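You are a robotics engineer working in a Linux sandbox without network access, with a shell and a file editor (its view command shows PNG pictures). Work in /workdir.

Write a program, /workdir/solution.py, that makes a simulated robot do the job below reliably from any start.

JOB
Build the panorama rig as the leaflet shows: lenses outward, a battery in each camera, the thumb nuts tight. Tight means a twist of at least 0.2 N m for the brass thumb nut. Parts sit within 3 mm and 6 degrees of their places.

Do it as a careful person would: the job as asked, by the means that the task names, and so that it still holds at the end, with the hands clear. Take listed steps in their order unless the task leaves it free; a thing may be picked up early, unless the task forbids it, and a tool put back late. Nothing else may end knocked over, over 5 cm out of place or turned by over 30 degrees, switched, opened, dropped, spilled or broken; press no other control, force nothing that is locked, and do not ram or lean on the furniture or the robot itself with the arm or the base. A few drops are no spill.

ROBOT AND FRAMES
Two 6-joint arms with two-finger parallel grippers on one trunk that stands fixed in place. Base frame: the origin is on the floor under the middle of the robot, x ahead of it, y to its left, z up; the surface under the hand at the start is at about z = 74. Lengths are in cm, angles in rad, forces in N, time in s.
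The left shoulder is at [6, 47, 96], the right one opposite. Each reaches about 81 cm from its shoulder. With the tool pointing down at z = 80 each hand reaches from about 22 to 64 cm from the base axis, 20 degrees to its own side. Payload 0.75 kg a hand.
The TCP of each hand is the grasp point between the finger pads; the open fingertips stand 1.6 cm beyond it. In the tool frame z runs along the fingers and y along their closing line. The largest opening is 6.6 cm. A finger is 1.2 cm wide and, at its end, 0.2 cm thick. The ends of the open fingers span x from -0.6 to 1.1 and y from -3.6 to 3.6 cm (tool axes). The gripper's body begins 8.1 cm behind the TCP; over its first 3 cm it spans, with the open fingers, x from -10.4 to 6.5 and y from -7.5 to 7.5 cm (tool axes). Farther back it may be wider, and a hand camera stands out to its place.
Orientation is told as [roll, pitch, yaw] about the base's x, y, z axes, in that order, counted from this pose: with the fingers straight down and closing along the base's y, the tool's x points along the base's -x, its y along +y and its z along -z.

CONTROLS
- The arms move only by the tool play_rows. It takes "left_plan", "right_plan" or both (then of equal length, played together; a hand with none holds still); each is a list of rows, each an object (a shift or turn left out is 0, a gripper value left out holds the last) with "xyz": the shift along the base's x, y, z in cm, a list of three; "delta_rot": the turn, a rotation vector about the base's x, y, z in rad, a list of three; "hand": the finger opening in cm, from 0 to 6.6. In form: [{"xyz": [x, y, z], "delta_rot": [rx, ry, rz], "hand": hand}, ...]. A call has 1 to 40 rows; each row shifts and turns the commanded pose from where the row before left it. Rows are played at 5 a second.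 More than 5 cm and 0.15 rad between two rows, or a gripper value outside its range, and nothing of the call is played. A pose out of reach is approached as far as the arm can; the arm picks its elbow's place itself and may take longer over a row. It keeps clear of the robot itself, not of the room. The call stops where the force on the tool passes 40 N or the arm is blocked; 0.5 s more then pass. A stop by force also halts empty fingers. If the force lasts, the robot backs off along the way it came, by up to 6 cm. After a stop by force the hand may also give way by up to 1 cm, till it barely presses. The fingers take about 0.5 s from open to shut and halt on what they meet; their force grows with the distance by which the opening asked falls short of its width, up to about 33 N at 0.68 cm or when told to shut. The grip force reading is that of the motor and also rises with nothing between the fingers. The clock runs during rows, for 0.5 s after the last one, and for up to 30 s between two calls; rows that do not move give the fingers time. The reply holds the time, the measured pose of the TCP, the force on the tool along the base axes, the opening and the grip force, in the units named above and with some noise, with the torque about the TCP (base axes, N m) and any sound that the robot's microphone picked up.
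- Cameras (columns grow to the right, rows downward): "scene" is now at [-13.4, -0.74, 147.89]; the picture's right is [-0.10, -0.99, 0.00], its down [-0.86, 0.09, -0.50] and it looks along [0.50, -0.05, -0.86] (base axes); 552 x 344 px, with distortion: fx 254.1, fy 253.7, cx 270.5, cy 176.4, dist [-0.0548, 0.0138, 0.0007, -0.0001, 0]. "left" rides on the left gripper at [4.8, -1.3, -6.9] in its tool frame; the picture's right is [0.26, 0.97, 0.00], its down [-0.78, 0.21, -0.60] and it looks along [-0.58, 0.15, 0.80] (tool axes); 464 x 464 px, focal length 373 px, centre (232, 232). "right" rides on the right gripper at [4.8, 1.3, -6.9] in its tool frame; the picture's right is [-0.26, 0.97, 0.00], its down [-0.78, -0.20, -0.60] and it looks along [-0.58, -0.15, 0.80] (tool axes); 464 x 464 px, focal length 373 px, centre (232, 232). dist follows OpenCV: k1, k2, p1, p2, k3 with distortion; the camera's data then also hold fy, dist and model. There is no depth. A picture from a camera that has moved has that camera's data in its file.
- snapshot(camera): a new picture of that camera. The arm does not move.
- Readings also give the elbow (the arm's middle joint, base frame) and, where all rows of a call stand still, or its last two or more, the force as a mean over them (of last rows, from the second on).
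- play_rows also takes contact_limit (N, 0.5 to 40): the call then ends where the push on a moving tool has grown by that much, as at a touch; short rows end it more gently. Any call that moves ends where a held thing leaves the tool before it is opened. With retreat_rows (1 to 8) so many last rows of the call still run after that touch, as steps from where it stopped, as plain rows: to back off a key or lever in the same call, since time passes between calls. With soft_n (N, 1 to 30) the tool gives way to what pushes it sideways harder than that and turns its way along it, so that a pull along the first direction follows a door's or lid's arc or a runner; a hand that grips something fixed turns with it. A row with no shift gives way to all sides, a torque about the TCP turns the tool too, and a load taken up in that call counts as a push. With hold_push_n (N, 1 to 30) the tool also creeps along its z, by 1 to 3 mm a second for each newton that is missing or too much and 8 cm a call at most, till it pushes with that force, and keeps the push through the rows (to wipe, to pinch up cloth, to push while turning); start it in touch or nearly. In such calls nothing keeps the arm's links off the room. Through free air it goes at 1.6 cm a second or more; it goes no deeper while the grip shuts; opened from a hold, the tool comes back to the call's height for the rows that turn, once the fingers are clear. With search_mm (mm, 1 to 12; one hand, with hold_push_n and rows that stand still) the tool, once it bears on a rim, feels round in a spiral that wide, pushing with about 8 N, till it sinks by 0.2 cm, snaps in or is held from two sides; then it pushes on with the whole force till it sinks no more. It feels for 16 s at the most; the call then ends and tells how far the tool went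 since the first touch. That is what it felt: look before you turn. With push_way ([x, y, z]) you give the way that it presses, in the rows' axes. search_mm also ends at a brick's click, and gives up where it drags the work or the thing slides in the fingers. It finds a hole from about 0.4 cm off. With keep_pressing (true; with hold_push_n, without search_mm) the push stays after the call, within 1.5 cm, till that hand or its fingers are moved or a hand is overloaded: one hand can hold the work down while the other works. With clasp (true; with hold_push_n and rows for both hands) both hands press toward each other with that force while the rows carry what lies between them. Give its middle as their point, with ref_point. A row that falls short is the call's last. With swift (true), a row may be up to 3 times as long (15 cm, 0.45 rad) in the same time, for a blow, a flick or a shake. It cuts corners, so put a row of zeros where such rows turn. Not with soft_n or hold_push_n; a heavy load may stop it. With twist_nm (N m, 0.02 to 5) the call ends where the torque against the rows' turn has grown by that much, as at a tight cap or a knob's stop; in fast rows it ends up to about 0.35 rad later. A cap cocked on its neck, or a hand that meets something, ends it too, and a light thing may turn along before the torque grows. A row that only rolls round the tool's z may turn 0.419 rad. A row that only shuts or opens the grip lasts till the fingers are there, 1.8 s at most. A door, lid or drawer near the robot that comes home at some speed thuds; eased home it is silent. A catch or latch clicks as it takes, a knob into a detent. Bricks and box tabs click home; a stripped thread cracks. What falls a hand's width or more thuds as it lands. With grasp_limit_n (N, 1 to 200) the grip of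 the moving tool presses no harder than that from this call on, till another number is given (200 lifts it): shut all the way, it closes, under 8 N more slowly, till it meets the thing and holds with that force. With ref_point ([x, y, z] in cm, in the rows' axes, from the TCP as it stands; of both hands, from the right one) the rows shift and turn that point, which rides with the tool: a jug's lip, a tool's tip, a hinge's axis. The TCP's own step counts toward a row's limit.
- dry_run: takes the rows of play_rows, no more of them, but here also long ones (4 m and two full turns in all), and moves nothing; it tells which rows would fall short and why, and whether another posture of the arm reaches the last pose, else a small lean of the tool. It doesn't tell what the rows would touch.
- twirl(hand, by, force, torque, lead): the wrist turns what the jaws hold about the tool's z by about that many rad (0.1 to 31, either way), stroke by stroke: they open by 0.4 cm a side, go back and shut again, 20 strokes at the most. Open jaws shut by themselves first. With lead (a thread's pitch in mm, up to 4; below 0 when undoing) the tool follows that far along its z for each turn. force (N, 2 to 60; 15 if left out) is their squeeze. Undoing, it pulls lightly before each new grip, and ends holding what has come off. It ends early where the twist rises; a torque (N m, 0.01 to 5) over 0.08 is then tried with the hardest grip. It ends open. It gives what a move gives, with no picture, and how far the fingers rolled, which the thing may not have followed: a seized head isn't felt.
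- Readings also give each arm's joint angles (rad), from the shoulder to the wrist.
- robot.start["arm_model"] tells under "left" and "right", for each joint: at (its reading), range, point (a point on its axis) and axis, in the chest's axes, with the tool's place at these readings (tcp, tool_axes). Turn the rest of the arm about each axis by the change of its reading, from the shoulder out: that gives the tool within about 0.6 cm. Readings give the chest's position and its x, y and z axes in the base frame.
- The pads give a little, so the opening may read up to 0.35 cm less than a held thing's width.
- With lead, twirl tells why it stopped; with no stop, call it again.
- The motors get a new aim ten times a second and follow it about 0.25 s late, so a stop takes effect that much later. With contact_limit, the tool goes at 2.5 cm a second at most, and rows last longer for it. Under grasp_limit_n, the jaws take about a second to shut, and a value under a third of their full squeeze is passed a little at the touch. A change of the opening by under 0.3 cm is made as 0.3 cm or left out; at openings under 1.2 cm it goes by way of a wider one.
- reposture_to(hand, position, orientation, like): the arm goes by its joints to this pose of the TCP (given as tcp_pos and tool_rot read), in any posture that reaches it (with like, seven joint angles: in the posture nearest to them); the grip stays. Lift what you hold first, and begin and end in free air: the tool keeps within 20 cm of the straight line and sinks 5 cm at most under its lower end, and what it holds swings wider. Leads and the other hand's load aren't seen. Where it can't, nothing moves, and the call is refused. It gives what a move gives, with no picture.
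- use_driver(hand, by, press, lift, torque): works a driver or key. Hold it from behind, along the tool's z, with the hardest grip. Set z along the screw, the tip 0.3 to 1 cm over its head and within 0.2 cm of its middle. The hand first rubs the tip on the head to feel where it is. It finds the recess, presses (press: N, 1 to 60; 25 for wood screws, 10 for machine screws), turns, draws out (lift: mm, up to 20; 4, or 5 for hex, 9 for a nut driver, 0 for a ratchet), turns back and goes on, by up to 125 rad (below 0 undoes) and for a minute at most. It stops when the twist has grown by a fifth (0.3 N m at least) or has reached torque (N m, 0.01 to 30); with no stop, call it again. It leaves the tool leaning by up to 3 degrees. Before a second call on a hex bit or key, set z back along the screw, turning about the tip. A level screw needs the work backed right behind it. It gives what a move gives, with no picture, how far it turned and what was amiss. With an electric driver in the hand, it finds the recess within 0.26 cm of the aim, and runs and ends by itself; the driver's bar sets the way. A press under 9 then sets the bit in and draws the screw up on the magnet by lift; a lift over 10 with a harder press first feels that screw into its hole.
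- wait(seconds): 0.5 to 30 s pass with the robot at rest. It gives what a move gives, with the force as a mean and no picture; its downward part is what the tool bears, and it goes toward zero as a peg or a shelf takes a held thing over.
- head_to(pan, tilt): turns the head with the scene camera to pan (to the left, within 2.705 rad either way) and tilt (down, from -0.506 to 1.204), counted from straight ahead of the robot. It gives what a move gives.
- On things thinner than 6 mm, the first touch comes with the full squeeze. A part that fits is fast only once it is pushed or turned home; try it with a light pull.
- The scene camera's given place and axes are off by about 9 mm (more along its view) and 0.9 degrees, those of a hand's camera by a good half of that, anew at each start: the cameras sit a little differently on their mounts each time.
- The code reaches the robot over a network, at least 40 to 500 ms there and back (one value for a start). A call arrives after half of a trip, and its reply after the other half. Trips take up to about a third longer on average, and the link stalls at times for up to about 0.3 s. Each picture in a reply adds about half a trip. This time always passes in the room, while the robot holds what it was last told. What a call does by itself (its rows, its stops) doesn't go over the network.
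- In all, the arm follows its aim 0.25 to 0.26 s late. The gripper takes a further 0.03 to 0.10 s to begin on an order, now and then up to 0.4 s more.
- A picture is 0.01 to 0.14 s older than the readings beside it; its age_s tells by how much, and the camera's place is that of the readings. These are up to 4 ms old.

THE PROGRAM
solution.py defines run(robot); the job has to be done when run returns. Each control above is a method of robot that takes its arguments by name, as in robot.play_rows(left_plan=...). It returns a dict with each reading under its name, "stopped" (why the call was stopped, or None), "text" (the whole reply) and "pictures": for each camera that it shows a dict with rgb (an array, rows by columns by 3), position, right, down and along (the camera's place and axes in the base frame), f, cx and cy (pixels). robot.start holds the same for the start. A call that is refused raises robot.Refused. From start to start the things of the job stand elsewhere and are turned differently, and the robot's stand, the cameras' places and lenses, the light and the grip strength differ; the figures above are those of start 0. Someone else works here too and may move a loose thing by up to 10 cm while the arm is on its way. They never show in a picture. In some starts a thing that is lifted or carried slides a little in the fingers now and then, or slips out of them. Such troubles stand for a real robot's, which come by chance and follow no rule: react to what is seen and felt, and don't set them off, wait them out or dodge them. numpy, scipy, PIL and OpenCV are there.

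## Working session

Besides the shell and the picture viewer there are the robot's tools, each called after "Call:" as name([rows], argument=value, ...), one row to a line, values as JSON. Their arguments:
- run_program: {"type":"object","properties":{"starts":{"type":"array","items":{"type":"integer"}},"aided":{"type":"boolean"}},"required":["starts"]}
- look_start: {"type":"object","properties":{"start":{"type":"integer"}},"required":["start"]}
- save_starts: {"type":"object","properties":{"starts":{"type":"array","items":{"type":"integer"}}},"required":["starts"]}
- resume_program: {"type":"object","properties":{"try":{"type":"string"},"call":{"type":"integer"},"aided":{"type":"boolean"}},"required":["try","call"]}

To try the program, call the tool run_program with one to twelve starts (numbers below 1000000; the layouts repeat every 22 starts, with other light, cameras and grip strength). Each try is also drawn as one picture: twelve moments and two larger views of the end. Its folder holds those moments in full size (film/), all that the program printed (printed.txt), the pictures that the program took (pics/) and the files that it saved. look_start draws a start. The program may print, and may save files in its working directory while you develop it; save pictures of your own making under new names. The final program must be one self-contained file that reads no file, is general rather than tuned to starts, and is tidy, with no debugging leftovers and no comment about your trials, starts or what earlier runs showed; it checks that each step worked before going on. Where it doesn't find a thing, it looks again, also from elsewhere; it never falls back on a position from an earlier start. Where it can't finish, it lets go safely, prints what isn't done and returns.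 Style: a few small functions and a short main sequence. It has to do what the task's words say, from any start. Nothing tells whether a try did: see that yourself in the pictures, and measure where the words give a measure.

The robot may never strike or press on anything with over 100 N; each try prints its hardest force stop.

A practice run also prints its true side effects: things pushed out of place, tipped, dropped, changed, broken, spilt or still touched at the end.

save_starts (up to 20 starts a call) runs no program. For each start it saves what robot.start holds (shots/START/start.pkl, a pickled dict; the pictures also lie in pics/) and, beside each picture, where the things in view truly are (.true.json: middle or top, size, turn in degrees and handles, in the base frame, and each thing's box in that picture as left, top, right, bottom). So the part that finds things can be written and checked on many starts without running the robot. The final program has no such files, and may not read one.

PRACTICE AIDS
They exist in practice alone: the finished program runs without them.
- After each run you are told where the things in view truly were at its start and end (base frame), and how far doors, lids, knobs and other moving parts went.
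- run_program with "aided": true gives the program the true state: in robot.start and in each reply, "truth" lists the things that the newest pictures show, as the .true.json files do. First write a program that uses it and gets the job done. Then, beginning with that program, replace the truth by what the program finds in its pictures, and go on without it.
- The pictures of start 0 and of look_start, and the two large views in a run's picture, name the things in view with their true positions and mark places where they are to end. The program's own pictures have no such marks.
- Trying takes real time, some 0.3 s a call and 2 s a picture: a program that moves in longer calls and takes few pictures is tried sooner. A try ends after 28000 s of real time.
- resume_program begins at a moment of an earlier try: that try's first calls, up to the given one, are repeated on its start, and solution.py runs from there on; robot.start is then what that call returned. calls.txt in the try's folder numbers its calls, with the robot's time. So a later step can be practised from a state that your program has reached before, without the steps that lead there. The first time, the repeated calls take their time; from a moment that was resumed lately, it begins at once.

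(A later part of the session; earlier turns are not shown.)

```bash
cd /workdir && cat src/d_arm.py src/e_vision.py
```

```text
# ---------------------------------------------------------------- the arms

UPPER_ARM, FOREARM, HAND, BEND = 30.594, 30.0, 19.98, 0.1974
DOWN = turn(Y * PI)
SHOULDERS = {'left': np.array([6, 47.0, 96]), 'right': np.array([6, -47.0, 96])}
MOUNTS = {'left': step_pose([4.78, -1.27, -6.95, -0.5443, -0.4183, 1.263]),
          'right': step_pose([4.78, 1.27, -6.95, -0.448, -0.583, 1.7595])}
ERROR_SPREAD = np.array([0.4] * 3 + [0.008] * 3 + [0.02, 0.015, 0.015, 0.04, 0.04, 0.04] + [0.3] * 3 + [0.006] * 3)
FRICTION = np.array([0.003, 0.012, 0.008, 0.0025, 0.003, 0.005])
WIDE = 6.6


def forward(q):
    """The tool's pose, from the shoulder, for waist, shoulder, elbow, forearm roll, wrist pitch and spin."""
    return (turn(Z * q[0]) @ turn(Y * (q[1] + BEND)) @ shift(Z * UPPER_ARM) @ turn(Y * (q[2] - BEND))
            @ shift(Z * FOREARM) @ turn(Z * q[3]) @ turn(Y * q[4]) @ turn(Z * q[5]) @ shift(Z * HAND))


def backward(T):
    """The joints for tool poses (one or many) counted from the shoulder."""
    x, y, z = np.moveaxis(T[..., :3, 3] - HAND * T[..., :3, 2], -1, 0)
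    waist = np.arctan2(y, x)
    elbow = np.arccos(np.clip((x * x + y * y + z * z - UPPER_ARM ** 2 - FOREARM ** 2) / (2 * UPPER_ARM * FOREARM), -1, 1))
    rise = np.arctan2(np.hypot(x, y), z) - np.arctan2(FOREARM * np.sin(elbow), UPPER_ARM + FOREARM * np.cos(elbow))
    c, s, cp, sp = np.cos(waist), np.sin(waist), np.cos(rise + elbow), np.sin(rise + elbow)
    forearm = np.stack([c * cp, s * cp, -sp, -s, c, 0 * c, c * sp, s * sp, cp], -1).reshape(*np.shape(c), 3, 3)
    M = forearm @ T[..., :3, :3]
    return np.stack([waist, rise - BEND, elbow + BEND, np.arctan2(M[..., 1, 2], M[..., 0, 2]),
                     np.arccos(np.clip(M[..., 2, 2], -1, 1)), np.arctan2(M[..., 2, 1], -M[..., 2, 0])], -1)


def within_limits(q, slack=0.0):
    low, high = [-1.9, -1.5, 0.55, -2.2, 0.22, -2.92], [1.9, 1.19, 2.6, 2.2, 2.08, 2.92]
    return ((q > np.add(low, slack)) & (q < np.subtract(high, slack))).all(-1)


def sag(q):
    """How far the joints' aims must lie from their readings to bear the arm's weight."""
    return np.array([0, -0.0004 * norm(forward(q)[:2, 3]), -0.0105, 0, 0, 0])


def fingers(opening):
    """The two tapering fingers as solids in the tool's frame."""
    one = np.array([[0, 0, 1, -1.6], [0, 0, -1, -7.3], [0, -1, -0.14, 0.224 + opening / 2],
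                    [0, 1, 0.4, -0.8 - opening / 2], [-1, 0, 0.41, -0.826], [1, 0, 0.2, -1.17]])
    one /= np.linalg.norm(one[:, :3], axis=1, keepdims=True)
    return np.array([one, one * [1, -1, 1, 1]])


def hand_points(opening):
    """Points all over the hand, in the tool's frame."""
    return np.vstack([HAND_BODY, FINGER + Y * opening / 2, FINGER * [1, -1, 1] - Y * opening / 2])


HAND_BODY = np.vstack([skin([((0, 0, -9.15), (2.7, 7.9, 2.2)), ((-6.7, 0, -10.3), (4, 2.8, 2.5)),
                             ((5.1, 0, -8.5), (1.8, 2.3, 2))], 1.1), skin([((0, 0, -17), (3.5, 4, 6))], 2.5)])
FINGER = np.array([(x, y, 1.55 - back) for back in np.r_[0:3:0.4, 3:9:0.8]
                   for x in np.linspace(-0.15 - 0.41 * min(back, 6), 0.85 + 0.22 * min(back, 6), 3 + int(back > 1) * 2)
                   for y in np.linspace(0.1 * back, 0.2 + 0.42 * back, 2 + int(back > 2))])


class Arm:
    """One arm. Its true pose is the read one with 18 errors: of its foot, its joints and its camera's mount."""

    def __init__(self, robot, side):
        self.robot, self.side, self.shoulder = robot, side, SHOULDERS[side]
        self.load, self.hold, self.width = None, None, 0.0
        self.correct(np.zeros(18))
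        self.read(robot.start)
        self.lose_aim()

    def correct(self, errors):
        self.errors, self.root = errors, shift(self.shoulder) @ step_pose(errors[:6])
        self.mount = step_pose(errors[12:]) @ MOUNTS[self.side]

    def read(self, reply):
        roll, pitch, yaw = reply[self.side + '_tool_rot']
        place = np.array(reply[self.side + '_tcp_pos']) - self.shoulder
        self.q = backward(shift(place) @ turn(Z * yaw) @ turn(Y * pitch) @ turn(X * roll) @ DOWN)
        self.opening, self.reply = reply[self.side + '_opening'], reply
        if self.load:
            self.load.pose = self.tool @ self.hold

    def lose_aim(self):
        """After a call that moved the aim by itself, it is known only roughly."""
        self.aim, self.leads, self.adrift = self.q + sag(self.q), np.array([-FRICTION, FRICTION]), True

    def fix_aim(self):
        """Sets the aim outright, in free air."""
        self.lose_aim()
        T = shift(self.shoulder) @ forward(self.aim) @ DOWN
        angles = np.arctan2(T[2, 1], T[2, 2]), -np.arcsin(T[2, 0]), yaw_of(T)
        try:
            self.read(self.robot.reposture_to(hand=self.side, position=T[:3, 3].tolist(), orientation=list(angles),
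                                              like=list(self.reply[self.side + '_joint angles'])))
            self.adrift = False
        except self.robot.Refused:
            pass

    def tool_at(self, q):
        return self.root @ forward(q + self.errors[6:12])

    def joints_for(self, T):
        return backward(inv(self.root) @ T) - self.errors[6:12]

    def reaches(self, T, slack=0.0):
        return within_limits(self.joints_for(T), slack)

    @property
    def tool(self):
        return self.tool_at(self.q)

    def play(self, aims, opening=None, rest=1, **options):
        """Takes the joints' aims through the given ones, one a row."""
        poses = [forward(q) for q in [self.aim, *aims]]
        rows = [{'xyz': (b - a)[:3, 3].tolist(), 'delta_rot': rotvec(b @ inv(a)).tolist()}
                for a, b in zip(poses, poses[1:])] + [{} for _ in range(rest)]
        if opening is not None:
            rows[0]['hand'] = float(np.clip(opening, 0, WIDE))
        for k in range(0, len(rows), 40):
            self.read(self.robot.play_rows(**{self.side + '_plan': rows[k:k + 40]}, **options))
            if self.reply['stopped']:
                log('STOP',self.side,self.reply['stopped'],self.reply[self.side+'_ft_force'],self.tool[:3,3]) #DEV
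                self.lose_aim()
                return False
        self.aim = np.array([self.aim, *aims][-1])
        return True

    def follow(self, path, pace=3.0, learn=True, **options):
        """Moves through joint readings. Each joint is aimed beyond its goal by what its friction and sag take."""
        q, lead, ways, aims = self.q, self.aim - self.q - sag(self.q), np.zeros(6), [self.aim]
        for goal in path:
            going = np.abs(goal - q) > 3e-4
            ways = np.where(going, np.sign(goal - q), ways)
            lead = np.where(going, self.leads[(ways > 0) * 1, range(6)], lead)
            q = np.where(going, goal, q)
            aim = q + lead + sag(q)
            gap = pose_step(inv(forward(aims[-1])) @ forward(aim))
            count = max(1, np.abs(aim - aims[-1])[1:].sum() / 0.4, norm(gap[:3]) / pace, norm(gap[3:]) / 0.11)
            aims += list(np.linspace(aims[-1], aim, int(np.ceil(count)) + 1)[1:])
        start, last = self.q, aims[-1] - aims[-2]
        easing = [aims[-1] - part * last for part in (0.45, 0.15)] if np.abs(last).max() > 0.03 else []
        if not self.play(aims[1:-1] + easing + aims[-1:], **options):
            return False
        if learn:
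            self.learn_leads(ways, self.q - start)
        return True

    def learn_leads(self, ways, travel):
        far, leads = np.abs(travel).max() > 0.06, self.aim - self.q - sag(self.q)
        for joint in np.flatnonzero(ways):
            way, k = ways[joint], int(ways[joint] > 0)
            surprise = leads[joint] - self.leads[k, joint]
            if not far and way * travel[joint] < 3e-4:
                surprise += way * 7e-4
            self.leads[k, joint] += surprise
            self.leads[1 - k, joint] += surprise * far

    def line(self, goal, pace=2.0, start=None, **options):
        start = self.tool if start is None else start
        gap = pose_step(inv(start) @ goal)
        count = int(np.ceil(max(norm(gap[:3]) / pace, norm(gap[3:]) / 0.09, 1)))
        path = [self.joints_for(start @ step_pose(gap * k / count)) for k in range(1, count + 1)]
        return self.follow(path, **options)

    def sink(self, depth, spin=0.0, **options):
        """Shifts the aim straight down and spins the wrist, so that the joints keep their leads."""
        count = int(max(abs(depth) / 0.7, abs(spin) / 0.39)) + 1
        aims = [self.aim + self.joints_for(shift(-Z * depth * part) @ self.tool) - self.q + np.eye(6)[5] * spin * part
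                for part in np.arange(1, count + 1) / count]
        return self.play(aims, **options)

    def relax(self, **options):
        """Takes the strain off the joints, so that none of them creeps on."""
        return self.play([self.q + sag(self.q) + self.leads.mean(0)], **options)

    def raised(self, T, height):
        """The joints for a pose straight above T, drawn in as far as the arm's length asks."""
        wrist = apply(T, -Z * HAND) + Z * height - self.root[:3, 3]
        return self.joints_for(shift(Z * height - unit(wrist) * max(norm(wrist) - 59.5, 0)) @ T)

    def settle(self, goal, point=0 * Z, within=0.1, tries=7):
        """Brings a point that rides on the tool to where it is with the tool at `goal`."""
        for attempt in range(tries + 1):
            error = apply(goal, point) - apply(self.tool, point)
            aligned = norm(rotvec(inv(self.tool) @ goal)) < 0.006 + 0.08 * within
            if (aligned and norm(error * [1, 1, 0.5]) < within) or attempt == tries:
                return norm(error * [1, 1, 0.5]) < 2 * within
            q = self.joints_for(goal)
            if aligned:
                effect = [apply(self.tool_at(self.q + 1e-4 * d), point) - apply(self.tool, point) for d in np.eye(6)[:3]]
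                q = self.q + np.r_[np.linalg.solve(np.transpose(effect), error * 1e-4), 0, 0, 0]
            if not self.follow([q]):
                return False

    def twist(self):
        return self.reply[self.side + '_torque'][2]

    def jaws(self, opening, **options):
        return self.play([], opening, rest=2, **options)

    def snap(self):
        return View(self, self.robot.snapshot(camera=self.side)['pictures'][self.side])

    def viewpoint(self, target, span, spin, lean, sway, lowest):
        """A tool pose from which the camera sees `target` between the fingers; it leans out as far as it must."""
        sight = unit(self.mount[:3, 2] - 0.14 * self.mount[:3, 1])
        heading = shift(target) @ turn(Z * np.arctan2(*(target - self.shoulder)[1::-1]))
        for more in np.arange(0, 1.0, 0.08):
            T = heading @ turn(-Y * (lean + more)) @ turn(X * sway) @ turn(Z * spin) @ DOWN @ shift(-self.mount[:3, 3])
            T = T @ shift(-sight * max(span, (T[2, 3] - lowest) / min(T[2, :3] @ sight, -0.01)))
            if self.reaches(T, 0.05):
                return T
        return None


# ---------------------------------------------------------------- seeing

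class View:
    """A picture of a hand camera, with the arm's readings."""

    def __init__(self, arm, picture):
        self.arm, self.q, self.opening = arm, arm.q, arm.opening
        self.rgb, self.f = picture['rgb'], picture['f']
        self.centre = np.array([picture['cx'], picture['cy']]) - 0.5
        self.light = np.percentile(self.rgb[:300:4, ::4].reshape(-1, 3).mean(1), 70)
        self.colour, self.mixed = None, None
        self.locate()

    def locate(self):
        self.tool = self.arm.tool_at(self.q)
        self.pose = self.tool @ self.arm.mount
        self.eye, self.fingers = self.pose[:3, 3], moved(self.tool, fingers(self.opening))

    def channel(self, colour):
        if colour != self.colour:
            self.colour = colour
            self.mixed = cv2.GaussianBlur(self.rgb @ np.float32(np.divide(colour, self.light)), (0, 0), 0.7)
        return self.mixed

    def project(self, points):
        local = apply(inv(self.pose), points)
        return local[..., :2] / np.maximum(local[..., 2:], 0.1) * self.f + self.centre, local[..., 2]

    def holds(self, pixels, border=4):
        return ((pixels > border) & (pixels < np.array(self.rgb.shape[1::-1]) - 1 - border)).all(-1)


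def sample(image, pixels):
    flat = pixels.reshape(-1, pixels.shape[-2], 2).astype(np.float32)
    return cv2.remap(image, flat, None, cv2.INTER_LINEAR, borderMode=cv2.BORDER_REPLICATE).reshape(pixels.shape[:-1])


def screens(view, at, size, others):
    """The solids that may stand between the camera and a thing."""
    solids, way = [view.fingers - [0, 0, 0, 0.08]], at - view.eye
    for other in others:
        part = np.clip((other.at - view.eye) @ way / (way @ way), 0, 1)
        if norm(view.eye + part * way - other.at) < other.shape.size + size:
            solids.append(moved(other.pose, other.shape.solids))
    return np.vstack(solids)


def showing(view, shape, pose, solids):
    """The edge samples that should show: places, dark sides, pixels, depths and whether their sign is known."""
    eye, edges = apply(inv(pose), view.eye), shape.edges
    side = cross(edges[:, 3:6], unit(edges[:, :3] - eye))
    keep = ((side * edges[:, 6:9]).sum(1) >= 0) & ((side * edges[:, 9:12]).sum(1) >= 0) & ((side * side).sum(1) > 0.07)
    edges, side = edges[keep], unit(side[keep])
    points = edges[:, :3] + side * edges[:, 12:13]
    pixels, depth = view.project(apply(pose, points))
    keep = view.holds(pixels) & (depth > 1)
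    keep[keep] = ~hidden(eye, points[keep], np.vstack([shape.cores, solids @ pose]))
    return points[keep], side[keep], pixels[keep], depth[keep], edges[keep, 13] > 0


def nearest_step(image, pixels, normals, signed, reach):
    """How far along each normal the picture turns dark, and by how much."""
    steps = np.arange(-reach - 1, reach + 1.01, 0.5)
    line = pixels[:, None] + steps[:, None] * normals[:, None]
    beside = (normals[:, ::-1] * [1, -1])[:, None]
    profile = sample(image, np.array([line - beside, line, line + beside])).mean(0)
    slope = profile[:, :-2] - profile[:, 2:]
    slope = np.where(signed[:, None], slope, np.abs(slope))
    before, here, after = slope[:, :-2], slope[:, 1:-1], slope[:, 2:]
    merit = np.sqrt(np.maximum(here, 0)) * ((here >= before) & (here > after)) * np.exp(-(steps[2:-2] / reach) ** 2)
    best = np.arange(len(pixels)), merit.argmax(1)
    fine = 0.25 * (before - after)[best] / np.minimum((before - 2 * here + after)[best], -1e-6)
    return steps[2:-2][best[1]] + np.clip(fine, -0.25, 0.25), here[best] * (merit[best] > 0)


def measure(view, shape, pose, solids, reach):
    """For each edge sample: how its pixel moves with the pose, how far off it is, and how clear."""
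    points, side, pixels, depth, signed = showing(view, shape, pose, solids)
    if len(points) == 0:
        return np.zeros((0, 8))
    normals = (side @ (inv(view.pose) @ pose)[:3, :3].T)[:, :2]
    offset, contrast = nearest_step(view.channel(shape.colour), pixels, unit(normals), signed, reach)
    gain = side * (view.f / depth / np.linalg.norm(normals, axis=1))[:, None]
    return np.c_[gain, cross(points, gain), offset, np.clip((contrast - 0.008) / 0.03, 0, 1)]


class Fit:
    """A shape's pose fitted to the edges in some views.

    `spread` says how far the guess may be off along and about the `axes` (cm, rad); `support` is the share of the
    edges that were found.
    """

    def __init__(self, shape, guess, views, others=(), reaches=(8, 5, 3, 2), spread=(1.0, 0.3), axes=UPRIGHT):
        self.shape, self.pose = shape, guess
        views = [v for v in views if v.holds(v.project(guess[:3, 3])[0], -shape.size * 15)]
        solids = [screens(v, guess[:3, 3], shape.size, others) for v in views]
        prior = np.kron(np.eye(2), (inv(axes) @ guess)[:3, :3]) / np.repeat(spread, 6 // len(spread))[:, None]
        prior = 2 * prior.T @ prior
        for reach in reaches:
            rows = np.vstack([np.zeros((0, 8))] + [measure(v, shape, self.pose, s, reach) for v, s in zip(views, solids)])
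            J, offset, clear = rows[:, :6], rows[:, 6], rows[:, 7]
            drift, x = pose_step(inv(guess) @ self.pose), np.zeros(6)
            for _ in range(4):
                weighted = J.T * (clear / (1 + ((offset - J @ x) / (0.3 * reach)) ** 2))
                x = np.linalg.solve(weighted @ J + prior, weighted @ offset - prior @ drift)
            self.pose = self.pose @ step_pose(x)
        self.information, self.count = weighted @ J, len(rows)
        self.hits = (clear * np.exp(-0.5 * ((offset - J @ x) / 1.2) ** 2)).sum()
        self.support = self.hits / (self.count + 5)
        self.merit = self.hits - 0.45 * self.count


def nudge(views, shape, guess, others=(), reach=24, yaws=(0,)):
    """The guess, turned and slid at its height to where its edges meet the most contrast."""
    at = guess[:3, 3]
    steps = slice(-reach, reach + 1, 2 + reach // 50)
    moves = np.mgrid[steps, steps, :1].reshape(3, -1).T * norm(views[0].eye - at) / views[0].f
    poses, scores = [spun(guess, yaw) for yaw in yaws], np.zeros((len(yaws), len(moves)))
    for view in views:
        image = cv2.GaussianBlur(view.channel(shape.colour), (0, 0), 1.2)
        solids, slides = screens(view, at, shape.size, others), view.project(at + moves)[0] - view.project(at)[0]
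        for pose, score in zip(poses, scores):
            _, side, pixels, _, signed = showing(view, shape, pose, solids)
            if len(pixels):
                few = slice(None, None, 1 + len(pixels) // 200)
                normals, spots = unit((side[few] @ (inv(view.pose) @ pose)[:3, :3].T)[:, :2]), pixels[few] + slides[:, None]
                fall = sample(image, spots - normals) - sample(image, spots + normals)
                score += np.tanh(np.where(signed[few], fall, np.abs(fall) / 2) / 0.04).sum(1) / (len(normals) + 10)
    yaw, move = cheapest(-scores)
    return shift(moves[move]) @ poses[yaw] if scores.max() > 0 else guess


def open_part(view):
    """1 where the fingers leave the picture free."""
    free = np.ones(view.rgb.shape[:2], np.float32)
    corners = np.array([*itertools.product((-0.5, 1.3), (-0.3, 0.6), [1.9]), *itertools.product((-2, 2.5), (-0.3, 2.8), [-3])])
    for s in (1, -1):
        finger = apply(view.tool, (corners + Y * view.opening / 2) * [1, s, 1])
        cv2.fillConvexPoly(free, cv2.convexHull(np.int32(view.project(finger)[0])), 0)
    return free


def mosaic(views, z, layers):
    """The mean over the views of layers(the picture as seen from above at height z)."""
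    total, count = 0, 0.3
    cells = np.array([[0, CELL, CORNER[0]], [CELL, 0, CORNER[1]], [0, 0, z], [0, 0, 1]])
    for view in views:
        lens = np.array([[view.f, 0, view.centre[0]], [0, view.f, view.centre[1]], [0, 0, 1]])
        warp = np.float32(lens @ (inv(view.pose) @ cells)[:3])

        def flat(image):
            return cv2.warpPerspective(image, warp, CELLS[::-1], flags=cv2.INTER_LINEAR | cv2.WARP_INVERSE_MAP)

        depth = warp[2, 0] * GRID[1] + (warp[2, 1] * GRID[0] + warp[2, 2])
        weight = cv2.erode(flat(open_part(view)), np.ones((3, 3))) * np.clip((60 - depth) / 25, 0, 1) * (depth > 5)
        total, count = total + layers(view, flat) * weight, count + weight
    return total / count


def hunt(views, shape, rest, z, top, yaws, count, where=1.0):
    """The likeliest poses of a shape that rests with its origin at height z, from its edges `top` above that."""
    def slopes(view, flat):
        image = flat(cv2.blur(view.channel(shape.colour), (3, 3)))
        both = np.array([cv2.Sobel(image, cv2.CV_32F, *d) for d in ((0, 1), (1, 0))]) / 8
        return both / (np.hypot(*both) + 0.04)

    edges = placed(rest, shape.edges)
    side = cross(edges[:, 3:6], -Z)
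    keep = (((side * edges[:, 6:9]).sum(1) >= -1e-6) & ((side * edges[:, 9:12]).sum(1) >= -1e-6)
            & (np.abs(edges[:, 5]) < 0.1) & (np.abs(edges[:, 2] - top) < 0.45))
    points, side = (edges[:, :3] + side * edges[:, 12:13])[keep], side[keep]
    maps = [cv2.GaussianBlur(s, (0, 0), 0.8) for s in mosaic(views, z + top, slopes)]
    radius, scores = int(np.linalg.norm(points[:, :2], axis=1).max() / CELL) + 2, []
    for yaw in yaws:
        R, kernels = turn(Z * yaw), np.zeros((2, 2 * radius + 1, 2 * radius + 1), np.float32)
        cells = tuple((apply(R, points)[:, :2] / CELL).round().astype(int).T + radius)
        for axis in range(2):
            np.add.at(kernels[axis], cells, -apply(R, side)[:, axis] / len(points))
        scores.append(sum(cv2.filter2D(m, -1, k, borderType=cv2.BORDER_CONSTANT) for m, k in zip(maps, kernels)))
    best, which = np.max(scores, 0) * where, np.argmax(scores, 0)
    peaks = np.argwhere(best == cv2.dilate(best, np.ones((9, 9))))
    peaks = peaks[np.argsort(-best[tuple(peaks.T)])[:count]]
    return [(best[i, j], level(*PLACES[i, j], z, yaws[which[i, j]]) @ rest) for i, j in peaks if best[i, j] > 0.01]
```

```bash
cd /workdir && cat src/f_world.py src/g_plan.py
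```

```text
# ---------------------------------------------------------------- what stands where

HALF_CIRCLE, THIRD_CIRCLE = np.arange(0, PI, PI / 15), np.arange(0, 2 * PI / 3, 0.06)
RESTING = (0.6, 0.6, 0.12, 0.03, 0.03, 0.2)
# For each kind: how many there are, the support from which a find is sure, its least brightness in its own colour mix,
# the turns that look alike from above, the yaws that look different, and the ways it may rest (attitude, height of
# its origin, height of its telling edges above that).
Kind = namedtuple('Kind', 'count sure brightness twins yaws rests')
KINDS = {
    BASE: Kind(1, 0.6, 0, [UPRIGHT], THIRD_CIRCLE, [(UPRIGHT, 0.4, FLOOR_OF_BASE)]),
    PLATE: Kind(1, 0.65, 0.25, [UPRIGHT], THIRD_CIRCLE, [(UPRIGHT, 0.3, 0.48)]),
    CAMERA: Kind(6, 0.68, -0.5, HALF_TURNS, HALF_CIRCLE, [(UPRIGHT, 3.5, 3.1), (FLAT, 1.3, 0.9), (SIDEWAYS, 2.3, 1.9)]),
    BATTERY: Kind(6, 0.55, 0.17, [turn(X * k * PI / 2) for k in range(4)], HALF_CIRCLE,
                  [(UPRIGHT, 1.9, 1.55), (FLAT, 0.5, 0.45)]),
    NUT: Kind(3, 0.6, 0.22, [UPRIGHT, INVERTED], [0], [(UPRIGHT, 1.0, 0.45)]),
    TUBE: Kind(3, 0.6, 0, [UPRIGHT], HALF_CIRCLE, [(FLAT, 0.7, 0), (UPRIGHT, 4.2, 3.72)]),
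}


def sight_base(view, guess, others=(), reach=0, yaws=(0,)):
    """The base as this view alone shows it: its pose in the camera, and the weights of that pose's errors."""
    if not view.holds(view.project(guess[:3, 3])[0], 20):
        return None
    fit = Fit(BASE, nudge([view], BASE, guess, others, reach, yaws) if reach else guess, [view], others, (6, 4, 3, 2, 2))
    if fit.support < 0.55 or fit.hits < 90:
        return None
    tool = inv(fit.pose) @ view.tool
    lever = np.block([[tool[:3, :3], cross(tool[:3, 3], tool[:3, :3].T).T], [np.zeros((3, 3)), tool[:3, :3]]])
    spread = lever @ np.diag(np.repeat([0.012, 0.0008], 3) ** 2) @ lever.T + 0.5 * np.linalg.inv(fit.information)
    return view, inv(view.pose) @ fit.pose, np.linalg.cholesky(np.linalg.inv(spread)).T


def calibrate(arms, sightings):
    """Finds both arms' errors from sightings of the base, which stands level on the mat. Returns its pose."""
    def misses(x):
        for arm, errors in zip(arms, x[3:].reshape(2, 18)):
            arm.correct(errors * ERROR_SPREAD)
        base = level(*x[:2], MAT_TOP, x[2])
        return np.array([weights @ pose_step(inv(view.arm.tool_at(view.q) @ view.arm.mount @ seen) @ base)
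                         for view, seen, weights in sightings])

    first = sightings[0][0].pose @ sightings[0][1]
    x = np.r_[first[:2, 3], yaw_of(first), np.concatenate([arm.errors / ERROR_SPREAD for arm in arms])]
    trust = np.ones((len(sightings), 1))
    for _ in range(4):
        x = least_squares(lambda x: np.r_[x[3:], (trust * misses(x)).ravel()], x, max_nfev=3).x
        sizes = np.linalg.norm(misses(x), axis=1, keepdims=True)
        trust = 1 / np.sqrt(1 + (sizes / max(4, 1.5 * np.median(sizes))) ** 4)
    return level(*x[:2], MAT_TOP, x[2])


def spot_base(views):
    """A first pose of the base, from the single view that shows it best."""
    finds = [(*hunt([view], BASE, UPRIGHT, MAT_TOP, FLOOR_OF_BASE, [0], 1)[0], view) for view in views]
    for _, guess, view in sorted(finds, key=lambda find: -find[0])[:5]:
        sighting = sight_base(view, guess, (), 8, THIRD_CIRCLE)
        if sighting:
            pose = view.pose @ sighting[1]
            return level(*pose[:2, 3], MAT_TOP, yaw_of(pose))
    return None


def find_fixtures(views, base):
    """The mat, the leaflet behind it, and the tray and the stand on it."""
    def best(shape, z, top, yaws, where):
        fits = [Fit(shape, guess, views, [base], spread=(1, 1, 0.05, 0.01, 0.01, 0.1))
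                for _, guess in hunt(views, shape, UPRIGHT, z, top, yaws, 3, where)]
        return Thing(shape, max(fits, key=lambda fit: fit.merit).pose)

    yaws = np.linspace(-0.14, 0.14, 15)
    mat = best(MAT, MAT_TOP, 0, yaws, 1.0)
    return [mat, best(LEAFLET, TABLE + 0.3, 0, np.arange(-0.6, 0.6, 0.02), inside(mat.pose, (18, -25), (45, 25))),
            best(TRAY, MAT_TOP, 1.6, yaws, inside(mat.pose, -MAT_HALF, MAT_HALF)),
            best(STAND, MAT_TOP, 1.0, yaws, inside(mat.pose, -MAT_HALF, MAT_HALF))]


def nearest_views(views, at, count=7):
    seeing = [v for v in views if v.holds(v.project(at)[0], 15) and v.project(at)[1] > 3
              and not hidden(v.eye, at[None], v.fingers)[0]]
    return sorted(seeing, key=lambda v: norm(v.eye - at))[:count]


def levelled(shape, pose):
    """The nearest pose that rests flat on the mat or the table."""
    k = np.abs(pose[2, :3]).argmax()
    flat = shift(pose[:3, 3]) @ turn(cross(pose[:3, k] * np.sign(pose[2, k]), Z)) @ rot_only(pose)
    lowest = apply(flat, shape.points)[:, 2].min()
    return shift(Z * (min(TABLE, MAT_TOP, key=lambda z: abs(z - lowest)) - lowest)) @ flat


def best_fit(shape, guesses, *args, favour=0.0):
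    """The best of the fits from some guesses; the first has a head start of `favour` in support."""
    fits = [Fit(shape, guess, *args) for guess in guesses]
    return max(fits, key=lambda fit: fit.merit + favour * fit.count * (fit is fits[0]))


def identify(shape, guess, views, others):
    """The best fit near a guess, among all turns that look alike."""
    views, kind = nearest_views(views, guess[:3, 3]), KINDS[shape]
    if not views:
        return Fit(shape, guess, views)
    best = None
    for reach in (24, 60):
        fit = best_fit(shape, [guess, nudge(views[:5], shape, guess, others, reach, kind.yaws)], views, others, (12, 8, 5))
        for _ in range(2 * (fit.support > 0.3)):
            fit = best_fit(shape, [fit.pose @ twin for twin in kind.twins], views, others, (8, 5, 3, 2))
        flat = Fit(shape, levelled(shape, fit.pose), views, others, (4, 3, 2), RESTING)
        fit = flat if flat.support > 0.9 * fit.support else fit
        best = fit if best is None or fit.support > best.support else best
        if not 0.3 < best.support < kind.sure:
            break
    return best


def find_loose(shape, views, others, wanted, where, hints=()):
    """Fits of things of a kind that are not among the others, the best first."""
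    kind, guesses, fits = KINDS[shape], [(9, hint) for hint in hints], []
    for rest, z, top in kind.rests:
        z += TABLE + 0.4
        likeness = mosaic(views, z, lambda view, flat: flat(np.float32(view.channel(shape.colour) > kind.brightness)))
        likeness = cv2.GaussianBlur(likeness, (0, 0), 0.3 * min(shape.size, 3) / CELL)
        guesses += hunt(views, shape, rest, z, top, kind.yaws, wanted + 6, where * likeness)
    for _, guess in sorted(guesses, key=lambda find: -find[0]):
        sure = [Thing(shape, fit.pose) for fit in fits if fit.support > kind.sure]
        known = [thing for thing in others + sure if thing.shape is shape]
        if len(sure) < wanted and all(norm((thing.at - guess[:3, 3])[:2]) > shape.size * 0.7 for thing in known):
            fit = identify(shape, guess, views, others + sure)
            thing = Thing(shape, fit.pose)
            if (fit.support > 0.3 and where[cell_of(thing.at)] and thing.points()[:, 2].min() > TABLE - 1
                    and all(thing.gap_to(other) > -0.4 for other in others + sure if norm(other.at - thing.at) < 12)):
                fits.append(fit)
                log('   ',shape.name,fit.pose[:3,3],round(fit.support,2),fit.count,round(np.degrees(np.arccos(fit.pose[2,2])))) #DEV
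    return sorted(fits, key=lambda fit: -fit.support)



# ---------------------------------------------------------------- planning

PAD = np.array([0.35, 0, 0.6])
GAP, LOOK = 1.4, 7.0  # how much wider than a thing the fingers open, and from how far back the hand looks at it
MARGINS, MARGIN_COSTS = (0.3, 0.6, 1.0, 2.0), (np.inf, 2.0, 0.7, 0.2, 0.0)


class Relief:
    """The heights of the mat and the things on the table, grown by each of the margins."""

    def __init__(self, mat, things):
        self.floor = np.where(inside(mat.pose, -MAT_HALF - 0.3, MAT_HALF + 0.3), MAT_TOP, TABLE)
        self.tops = np.float32(np.where(inside(mat.pose, (-99, -99), (99, WALL_Y)), 99, PLATFORM_TOP * (PLACES[..., 0] < 18)))
        boxes = np.vstack([apply(thing.pose, thing.shape.corners) for thing in things])
        for box in boxes[np.argsort(boxes[..., 2].max(1))]:
            hull = cv2.convexHull(np.int32((box[:, 1::-1] - CORNER[::-1]) / CELL * 8))
            cv2.fillConvexPoly(self.tops, hull, float(box[:, 2].max()), shift=3)
        discs = [np.uint8(np.hypot(*np.mgrid[-8:9, -8:9]) * CELL <= margin) for margin in MARGINS]
        self.maps = np.stack([np.maximum(self.floor + 0.12, cv2.dilate(self.tops, disc) + margin / 2)
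                              for disc, margin in zip(discs, MARGINS)], -1).astype(np.float32)

    def depths(self, poses, points):
        """For each pose and margin, how deep the points that it carries dip into the relief."""
        world = np.float32(poses[:, :3, :3]) @ np.float32(points.T) + np.float32(poses[:, :3, 3:])
        i, j = (np.clip((world[:, k] - CORNER[k]) / CELL + 0.5, 0, CELLS[k] - 1).astype(int) for k in range(2))
        return (self.maps[i, j] - world[:, 2, :, None]).max(1)

    def room(self):
        """The map of the distances to the nearest thing."""
        return cv2.distanceTransform(np.uint8(self.tops == 0), cv2.DIST_L2, 5) * CELL


# The tool's pose on a thing, the width that the shut fingers hold, the span that the open ones must clear, and a cost.
Grip = namedtuple('Grip', 'pose width span cost')


def pinches(point, axis, width, backs=(0,), cost=0.0):
    """Grips from all round a closing axis, with the pads at a point or so far back from it."""
    grips = []
    for angle, y, back in itertools.product(np.arange(24) * PI / 12, (axis, -axis), backs):
        z, T = np.cos(angle) * np.roll(axis, 1) + np.sin(angle) * np.roll(axis, 2), shift(point)
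        T[:3, :3] = np.transpose([cross(y, z), y, z])
        grips.append(Grip(T @ shift(-PAD - Z * back), width, width, cost + 0.4 * back))
    return grips


def repeated(grips, twins):
    return [grip._replace(pose=twin @ grip.pose) for twin in twins for grip in grips]


GRIPS = {
    BASE: repeated([Grip(pocket @ shift(Z * 2.12) @ turn(X * s * lean) @ turn(Z * s * PI / 2) @ DOWN @ shift(-PAD),
                         3.18, 3.18, lean) for pocket, s in zip(POCKETS, (1, -1)) for lean in (0.25, 0.35, 0.45, 0.51)],
                   spins(3)),
    CAMERA: pinches((0.3, 0.4, 1.55), X, 3.1) + pinches(0 * Z, Y, 4.6, (0, 0.5)) + pinches(1.8 * Z, Y, 4.6),
    BATTERY: (pinches(1.05 * Z, X, 1.1) + pinches(0 * Z, X, 1.1, cost=0.1)
              + pinches(0 * Z, Y, 3.2, (0, 0.65, 0.9)) + pinches(0 * Z, Z, 3.4, (0, 0.65, 0.9))),
    TUBE: repeated(pinches(2.8 * Z, X, 1.4) + pinches(1.6 * Z, X, 1.4, (0.5, 0.8)), spins(8, PI)),
    PLATE: repeated(pinches(2.0 * Z, X, 2.8), spins(12, PI)),
    NUT: repeated(pinches(0 * Z, X, 2.6, (0.15, 0.65)), spins(8, PI)),
}
# Closing axis, width, and the values of x, y and z to which the fingertips may come.
FACES = {
    CAMERA: [(X, 3.1, ([0.3], [-0.2, 0.4, 1], [0.95, 1.55, 2.15])),
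             (Y, 4.6, ([-0.4, 0, 0.4], [0], [-2.3, -1.2, 0, 1.2, 2.3]))],
    BATTERY: [(X, 1.1, ([0], [-1, 0, 1], [-1.1, 0, 1.1])), (Y, 3.2, ([-0.15, 0, 0.15], [0], [-1, 0, 1])),
              (Z, 3.4, ([-0.15, 0, 0.15], [-0.9, 0, 0.9], [0]))],
}


def rough_grips(thing):
    """More grips for a thing that is hard to reach: near its edges, and askew about the vertical."""
    grips, up = [], thing.pose[2, :3]
    for axis, width, lattice in FACES.get(thing.shape, []):
        for point in np.array([*itertools.product(*lattice)]):
            pinched = [g for g in pinches(point, axis, width, (0.8,)) if up @ g.pose[:3, 2] < -0.3 and abs(up @ axis) < 0.5]
            for grip, skew in itertools.product(pinched, (0, -0.2, 0.2, -0.4, 0.4)):
                pose = shift(point) @ turn(up * skew) @ shift(-point) @ grip.pose
                x, y, z = apply(inv(pose), thing.shape.points).T
                y = y[(z < 1.8) & (np.abs(x - 0.37) < 1.3 - 0.33 * z)]
                grips.append(Grip(pose @ shift(Y * (y.max() + y.min()) / 2), width, np.ceil(np.ptp(y) * 4) / 4,
                                  1 + 0.4 * norm(point) + 5 * abs(skew)))
    return [grip for grip in grips if grip.span < WIDE - 0.8]


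def grip_costs(arm, grips, poses, relief, upright=1.0):
    """For each pose of a thing and each grip, the cost of having the open hand there; infinite where it cannot be."""
    holds, _, spans, extras = (np.array(column) for column in zip(*grips))
    tools = np.reshape(poses, (len(poses), 1, 4, 4)) @ holds
    leans = np.arccos(np.clip(-tools[..., 2, 2], -1, 1))
    costs, able = np.full(leans.shape, np.inf), leans < 1.25
    able[able] = arm.reaches(tools[able], 0.02) & arm.reaches(tools[able] @ shift(-Z * LOOK), -0.05)
    for span in np.unique(spans):
        pairs, points = np.argwhere(able & (spans == span)), hand_points(min(span + GAP, WIDE))
        for k in range(0, len(pairs), 400):
            some = tuple(pairs[k:k + 400].T)
            clear = (relief.depths(tools[some], points) < 0).sum(1)
            costs[some] = 1 + np.take(MARGIN_COSTS, clear) + ~arm.reaches(tools[some], 0.1)
    return costs + upright * leans * (0.5 + leans) + extras


def pick_costs(arms, grips, thing, relief):
    """The costs, for each arm and grip, of taking a thing where it lies; grips like those that failed cost more."""
    holds = np.array([grip.pose for grip in grips])
    failures = sum(np.abs(holds - failed.pose).sum((1, 2)) < 1.5 for failed in thing.failed_grips)
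    return np.vstack([grip_costs(arm, grips, [thing.pose], relief) for arm in arms]) + 2.5 * failures


Leg = namedtuple('Leg', 'thing arm grip pose goal')


def route(arms, grips, starts, stops, goals, relief, fitter=None):
    """The first leg of the cheapest way for one of some things to one of the goals, with regrasps at the stops.

    `starts` pairs each thing with its pick costs. Only the `fitter`, if given, may end the way, and it should not
    lean there. The leg's goal is that goal's number, or None if it ends at a stop.
    """
    def at_goals(arm):
        return grip_costs(arm, grips, goals, relief, 12.0 if fitter else 1.0) + (0 if fitter in (None, arm) else np.inf)

    poses, first = [*goals, *stops], len(goals)
    costs = np.array([np.vstack([at_goals(arm), grip_costs(arm, grips, stops, relief)]) for arm in arms])
    to_go = np.r_[np.zeros(first), np.full(len(stops), np.inf)]
    for _ in range(4):
        onward = (costs + to_go[:, None]).min(1, keepdims=True)
        to_go[first:] = 2 + (costs + onward).min((0, 2))[first:]
    totals = np.array([picks[:, None] for _, picks in starts]) + costs + to_go[:, None]
    start, arm, place, grip = cheapest(totals)
    log('route',starts[0][0].shape.name,totals.min((1,2,3))) #DEV
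    if np.isinf(totals.min()):
        return None
    return Leg(starts[start][0], arms[arm], grips[grip], poses[place], place if place < first else None)


def resting(shape, spots, attitudes, relief):
    """Poses in which a thing stands free at the spots."""
    poses = np.array([shift(spot - Z * apply(attitude, shape.points)[:, 2].min()) @ spin @ attitude
                      for spot in spots for attitude in attitudes for spin in spins(12)]).reshape(-1, 4, 4)
    return list(poses[relief.depths(shift(Z * 0.2) @ poses, shape.points)[:, 2] < 0])
```

```bash
cd /workdir && cat src/h_skills.py
```

```text
# ---------------------------------------------------------------- the bench: moving, looking, picking and putting

HOMES = {'left': level(30, 38, 100) @ DOWN, 'right': level(30, -38, 100) @ DOWN}
OVERVIEW = {'right': [(37, -46), (60, -46), (59, -19), (35, -16)], 'left': [(35, 32), (60, 33), (62, 10), (36, 8)]}
# Ways to look at a place: the distance, and the tool's spin, lean and sway.
BASE_VIEWS = [(22, -2.5, 0.6, 0), (26, -1.5, 0, 0.35), (24, -1.5, 0.3, -0.3), (28, 0, -0.2, 0), (24, 1.5, 0.3, 0.3),
              (26, 1.5, 0, -0.35), (22, 2.5, 0.6, 0)]
CLOSE_VIEWS = [(28, -2.2, 0, 0), (19, -1.3, 0, 0), (19, 0, 0, 0), (19, 1.3, 0, 0), (28, 2.2, 0, 0)]
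HANDOVER = np.array([38.0, -2.0])
# How a thing may lie otherwise than it was taken: slid and swung between the pads.
HELD = (0.4, 0.12, 0.4, 0.02, 0.12, 0.02)
SLIPS = [shift(PAD + (x, 0, z)) @ turn(Y * swing) @ shift(-PAD)
         for x, z, swing in itertools.product((-0.5, 0, 0.5), np.arange(-0.5, 2.1, 0.5), np.linspace(-0.4, 0.4, 5))]
STABLE = {BASE: [], CAMERA: [UPRIGHT, inv(FLAT), SIDEWAYS, inv(SIDEWAYS)], BATTERY: [UPRIGHT, FLAT, SIDEWAYS],
          TUBE: [UPRIGHT], PLATE: [UPRIGHT], NUT: [UPRIGHT, SIDEWAYS]}


class Stuck(Exception):
    pass


class Bench:
    """Both arms, and what is known to stand on the table."""

    def __init__(self, robot):
        self.left, self.right = self.arms = [Arm(robot, side) for side in SHOULDERS]
        self.mat, self.table, self.site, self.things = None, None, None, []

    def others(self, *skipped):
        return [thing for thing in self.things if thing not in skipped]

    def all(self, shape, fitted=False):
        return [thing for thing in self.things if thing.shape is shape and thing.fitted == fitted]

    def clutter(self):
        return [thing for shape in (PLATE, CAMERA, BATTERY, NUT) for thing in self.all(shape)]

    def missing(self, shape):
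        return KINDS[shape].count - sum(thing.shape is shape for thing in self.things)

    def required(self, shape):
        """The loose things of a kind, of which there has to be one."""
        if not self.all(shape):
            self.search()
        if not self.all(shape):
            raise Stuck(f'a {shape.name} was not found')
        return self.all(shape)

    @property
    def base(self):
        return self.required(BASE)[0]

    def relief(self, *skipped):
        return Relief(self.mat, self.others(*skipped))

    def travel(self, arm, goal, opening=None, land=True):
        """Up, across and down to the goal, no higher than the things on the way ask. The other arm makes room."""
        for other in self.arms:
            if other is not arm and norm((other.tool - HOMES[other.side])[:3, 3]) > 5 and goal is not HOMES[arm.side]:
                self.travel(other, HOMES[other.side])
        start, end = arm.tool, arm.joints_for(goal)
        count = int(max(np.abs(end - arm.q).max() / 0.11, norm((goal - start)[:3, 3]) / 1.5)) + 2
        poses = np.array([arm.tool_at(q) for q in np.linspace(arm.q, end, count)])
        points = hand_points(max(arm.opening, opening or 0))
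        if arm.load:
            points = np.vstack([points, apply(arm.hold, arm.load.shape.points)])
        lowest = (poses[:, 2, :3] @ points.T).min(1) + poses[:, 2, 3]
        needs = 88 - lowest
        if self.mat:
            needs = np.maximum(self.relief(arm.load).depths(poses, points)[:, -1] + 0.6, MAT_TOP + 1.6 - lowest)
        needs = np.max([np.r_[needs[1:], 0], needs, np.r_[0, needs[:-1]]], 0)
        heights = np.minimum(np.maximum.accumulate(needs), np.maximum.accumulate(needs[::-1])[::-1])
        if heights[0] > 0.3 and not arm.follow([arm.raised(start, h) for h in np.arange(heights[0], 0, -1.5)[::-1]], 1.5):
            return False
        if arm.adrift:
            arm.fix_aim()
        if not arm.follow([arm.raised(T, h) for T, h in zip(poses, heights)][1:], opening=opening):
            return False
        descent = [arm.raised(goal, h) for h in np.arange(0, heights[-1], 1.5)[::-1]]
        return not land or heights[-1] < 0.1 or arm.follow(descent, 1.5)

    def views_of(self, arm, target, ways):
        goals = [arm.viewpoint(np.array(target), *way, 85 if self.mat else 91) for way in ways]
        return [arm.snap() for goal in goals if goal is not None and self.travel(arm, goal, WIDE, not self.mat)]

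    def overview(self, arm, spins=(-1.9, 0, 1.9)):
        return [view for k, place in enumerate(OVERVIEW[arm.side])
                for view in self.views_of(arm, (*place, 76), [(32, spin, 0, 0) for spin in spins[::1 - 2 * (k % 2)]])]

    def survey(self):
        """Calibrates the arms on the base and finds everything on the table."""
        views, base = self.overview(self.right), None
        base = spot_base(views)
        if base is not None:
            views += self.views_of(self.right, base[:3, 3] + Z, BASE_VIEWS)
        views += self.overview(self.left)
        if base is None:
            base = spot_base(views + self.overview(self.right, (-1, 1)))
            if base is None:
                raise Stuck('the base was not found')
            views += self.views_of(self.right, base[:3, 3] + Z, BASE_VIEWS)
        views += self.views_of(self.left, base[:3, 3] + Z, BASE_VIEWS)
        for reach in (40, 0):
            sightings = [sight_base(view, base, (), reach, np.linspace(-0.12, 0.12, 7)) for view in views]
            if not any(sightings):
                raise Stuck('the base was not seen well enough')
            base = calibrate(self.arms, [sighting for sighting in sightings if sighting])
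            for view in views:
                view.locate()
        self.site, self.things = base, [Thing(BASE, base)]
        self.mat, leaflet, tray, stand = find_fixtures(views, self.base)
        self.things += [leaflet, tray, stand] + [Thing(TUBE, stand.pose @ shift([0, y, 4.75])) for y in PEGS]
        self.table = inside(self.mat.pose, (-21, -61), (45, 61)) & ~inside(leaflet.pose, (0, -22), (40, 22))
        self.search(views)

    def find(self, views, inspected, lost):
        """Adds the missing things that the views show, and returns the places of doubtful ones."""
        doubtful = []
        for shape in filter(self.missing, KINDS):
            hints = [lost.pose] if lost and lost.shape is shape else []
            for fit in find_loose(shape, views, self.things, self.missing(shape), self.table, hints):
                thing = Thing(shape, fit.pose)
                seen_closely = any(norm((thing.at - place)[:2]) < 4 for place in inspected)
                if self.missing(shape) and all(thing.gap_to(other) > -0.4 for other in self.things):
                    if fit.support > (0.47 if seen_closely else KINDS[shape].sure):
                        self.things.append(thing)
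                    elif not seen_closely:
                        doubtful.append(thing)
        return [thing.at for thing in doubtful if self.missing(thing.shape)]

    def search(self, views=(), lost=None):
        """Looks for what is missing: closely where a thing was lost and at doubtful finds, then all over the table."""
        views, inspected, sweeps = list(views), [], [self.right, self.left]
        places = self.find(views, inspected, lost) if views else [lost.at] if lost else []
        while any(map(self.missing, KINDS)):
            place = places[0] if places else (lost or self.mat).at
            log('search',{s.name:self.missing(s) for s in KINDS if self.missing(s)},places[:3]) #DEV
            if places and len(inspected) < 7 - 2 * len(sweeps):
                inspected.append(place)
                arm = min(self.arms, key=lambda arm: norm(arm.shoulder - place))
                views += self.views_of(arm, (*place[:2], 76), CLOSE_VIEWS)
            elif sweeps:
                sweeps.sort(key=lambda arm: norm(arm.shoulder - place))
                views += self.overview(sweeps.pop(0), (-2.3, -0.8, 0.8, 2.3))
            else:
                return
            places = self.find(views, inspected, lost)

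    def lose(self, thing):
        log('LOST',thing.shape.name,thing.at) #DEV
        self.things.remove(thing)
        self.search(lost=thing)

    def refit(self, thing, view, spread=RESTING, reach=30, twins=(UPRIGHT,), least=0.5):
        """Corrects a thing's pose from one view, if that shows it."""
        others = self.others(thing)
        guesses = [thing.pose] + ([nudge([view], thing.shape, thing.pose, others, reach)] if reach else [])
        fit = best_fit(thing.shape, guesses, [view], others, (8, 5, 3, 2, 2), spread, favour=0.02)
        if len(twins) > 1:
            fit = best_fit(thing.shape, [fit.pose @ twin for twin in twins], [view], others, (5, 3, 2), spread, favour=0.12)
        log('  refit',thing.shape.name,'%.2f'%fit.support,fit.count,(fit.pose-thing.pose)[:3,3],np.degrees(rotvec(fit.pose@inv(thing.pose)))); show(view,[(thing.shape,fit.pose)],others) #DEV
        if fit.support > least:
            self.place(thing, fit.pose)
        return fit.support > least

    def place(self, thing, pose):
        """Takes note of a thing's pose; with the base goes all that is built on it."""
        change = pose @ inv(thing.pose)
        for part in self.things:
            if part is thing or (part.fitted and thing.shape is BASE):
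                part.pose = change @ part.pose

    def holding(self, arm):
        """Whether the load is still between the fingers; if it isn't, it is looked for."""
        thing = arm.load
        if arm.opening < arm.width - 0.45:
            arm.load = None
            self.lose(thing)
        return arm.load is not None

    def regard(self, arm):
        """Corrects how the load lies in the fingers. Returns the view, if it showed the load."""
        thing, view = arm.load, arm.snap()
        rough = [Fit(thing.shape, view.tool @ slip @ arm.hold, [view], (), (12, 8, 5, 3), HELD, view.tool) for slip in SLIPS]
        guesses = [view.tool @ arm.hold] + [fit.pose for fit in sorted(rough, key=lambda fit: -fit.merit)[:6]]
        fit = best_fit(thing.shape, guesses, [view], (), (8, 5, 3, 2, 2), HELD, view.tool, favour=0.06)
        log('  hold',thing.shape.name,'%.2f'%fit.support,fit.count,(inv(view.tool)@fit.pose-arm.hold)[:3,3],np.degrees(rotvec(inv(view.tool)@fit.pose@inv(arm.hold))),arm.opening); show(view,[(thing.shape,fit.pose)],[]) #DEV
        if fit.support < 0.4:
            return None
        thing.pose, arm.hold = fit.pose, inv(view.tool) @ fit.pose
        return view

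    def pick(self, thing, arm, grip):
        """Looks at a thing from close by and takes it, unless it lies otherwise than was planned for."""
        planned = thing.pose @ grip.pose
        if not self.travel(arm, planned @ shift(-Z * LOOK), grip.span + GAP):
            thing.failed_grips.append(grip)
            return False
        if not self.refit(thing, arm.snap(), twins=KINDS[thing.shape].twins):
            self.lose(thing)
            return False
        goal = thing.pose @ grip.pose
        if norm((goal - planned)[:3, 3]) > 0.7 or norm(rotvec(inv(planned) @ goal)) > 0.2:
            return False
        near = goal @ shift(-Z * 2.5)
        if arm.line(near):
            arm.settle(near, Z, 0.2, 3)
            if arm.line(goal, 1.0, start=near) and arm.settle(goal, Z, 0.25, 2):
                off = apply(inv(goal) @ arm.tool, PAD) - PAD
                arm.jaws(0, grasp_limit_n=200)
                log('  shut',thing.shape.name,arm.side,off,arm.opening,grip[1:],'lean %.0f'%np.degrees(np.arccos(-goal[2,2]))) #DEV
                if grip.width - 0.45 < arm.opening < grip.span + 0.3:
                    arm.load, arm.width, arm.hold = thing, grip.width, shift(-off * [1, 0, 1]) @ inv(grip.pose)
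                    return True
        log('MISSED',thing.shape.name,apply(inv(goal) @ arm.tool, PAD) - PAD,arm.reply[arm.side+'_ft_force']) #DEV
        thing.failed_grips.append(grip)
        self.let_go(arm, grip.span)
        return False

    def let_go(self, arm, span=0.0):
        arm.load = None
        arm.jaws((span or arm.opening + 0.1) + GAP)
        arm.line(arm.tool @ shift(-Z * LOOK), 1.5)

    def carry(self, arm, pose):
        """Takes the load to a pose. Returns whether it is still held."""
        for _ in range(3):
            arrived = self.travel(arm, pose @ inv(arm.hold))
            if not arrived:
                arm.play([], rest=2)
            if not self.holding(arm) or arrived:
                break
        return arm.load is not None

    def put(self, arm, pose):
        thing = arm.load
        if self.carry(arm, shift(Z * 1.8) @ pose):
            self.regard(arm)
            goal = pose @ inv(arm.hold)
            if arm.line(shift(Z * 0.7) @ goal, 1.0):
                arm.line(shift(Z * -0.3) @ goal, 0.5, learn=False)
            log('  down',(thing.pose-pose)[:3,3]) #DEV
            self.let_go(arm)
            thing.pose = shift((thing.at - pose[:3, 3]) * [1, 1, 0]) @ pose
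            if not self.refit(thing, arm.snap()):
                self.lose(thing)

    def set_down(self, arm):
        """Puts the load on a free place, as it is held."""
        thing, relief = arm.load, self.relief(arm.load)
        poses = resting(thing.shape, self.spots(thing.shape, 2), [rot_only(levelled(thing.shape, thing.pose))], relief)
        grips = [Grip(inv(arm.hold) @ shift(-Z * back), arm.width, arm.width, 5 * back) for back in (0, 0.5, 1, 2)]
        costs = grip_costs(arm, grips, poses, relief)
        if np.isinf(costs).all():
            raise Stuck(f'no place was found for the {thing.shape.name}')
        self.put(arm, poses[cheapest(costs)[0]])

    def spots(self, shape, handovers=0):
        """Free flat places for a thing: a handy one for each arm, and some that both arms reach."""
        relief, foot = self.relief(), shape.size - (shape is CAMERA)
        room, (left, right) = relief.room(), (away(arm.shoulder) for arm in self.arms)
        on_mat = inside(self.mat.pose, min(foot, 3) - MAT_HALF, MAT_HALF - min(foot, 3))
        free = on_mat | ~inside(self.mat.pose, -MAT_HALF - foot - 1.5, MAT_HALF + foot + 1.5)
        free &= inside(self.mat.pose, (-14, -53), (40, 53)) & (room > foot + 1) & (away(self.site[:, 3]) > foot + 10.5)
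        crowding = 2 * ~on_mat - 1.5 * np.minimum(room, foot + 5)
        hindrance = 2 * np.maximum(19 - away(self.site[:, 3]), 0) + np.maximum(foot + 9 - away(HANDOVER), 0)
        wishes = [hindrance + (right - 44) ** 2 / 15, hindrance + (left - 47) ** 2 / 15]
        spots = []
        for wish in wishes + [left + 5 * np.maximum(right - 56, 0)] * handovers:
            cell = cheapest(np.where(free, wish + crowding, np.inf))
            spots += [np.r_[PLACES[cell], relief.floor[cell]]] if free[cell] else []
            free &= away(PLACES[cell]) > 3.5
        return spots

    def park(self, thing):
        """Takes a thing by any grip to a handy place, lying as it does. Returns whether there was a way to try."""
        grips, relief = GRIPS[thing.shape] + rough_grips(thing), self.relief(thing)
        picks = pick_costs(self.arms, grips, thing, relief)
        few = np.argsort(picks.min(0))[:200]
        goals = resting(thing.shape, self.spots(thing.shape), [rot_only(thing.pose)], relief)
        leg = route(self.arms, [grips[k] for k in few], [(thing, picks[:, few])], [], goals, relief) if goals else None
        if leg: log('park',thing.shape.name,thing.at,leg.arm.side,'->',leg.pose[:3,3],leg.grip[1:]) #DEV
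        if leg and self.pick(*leg[:3]):
            thing.times_parked += 1
            self.put(leg.arm, leg.pose)
        return leg is not None

    def make_way(self, things):
        """Parks one of some things that no good grip takes, or else a neighbour of theirs."""
        def gap(thing):
            return min(norm(thing.at - other.at) for other in things)

        near = [thing for thing in self.clutter() if gap(thing) < 22 and thing.times_parked < 4]
        if not any(map(self.park, sorted(near, key=lambda thing: gap(thing) + 6 * thing.times_parked))):
            raise Stuck(f'no way was found to take a {things[0].shape.name}')

    def fetch(self, things, goals, fitter=None):
        """Does one leg of the way of one of the things to one of the goals.

        The last leg is returned, with the thing still in the hand.
        """
        shape, relief = things[0].shape, self.relief(*things[:len(things) == 1])
        starts = [(thing, pick_costs(self.arms, GRIPS[shape], thing, self.relief(thing))) for thing in things]
        stops = resting(shape, self.spots(shape, 3), STABLE[shape], self.relief())
        leg = route(self.arms, GRIPS[shape], starts, stops, goals, relief, fitter)
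        if leg: log('leg',shape.name,leg.thing.at,leg.arm.side,'->',leg.pose[:3,3],leg.goal) #DEV
        if leg is None:
            self.make_way(things)
        elif self.pick(*leg[:3]):
            if leg.goal is not None:
                return leg
            self.put(leg.arm, leg.pose)
        return None

    def withdraw(self):
        """Sets down what is held and takes both hands clear."""
        for arm in self.arms:
            try:
                if arm.load:
                    self.set_down(arm)
                self.travel(arm, HOMES[arm.side])
            except (Stuck, arm.robot.Refused) as trouble:
                print(f'The {arm.side} hand could not withdraw: {trouble}')
```

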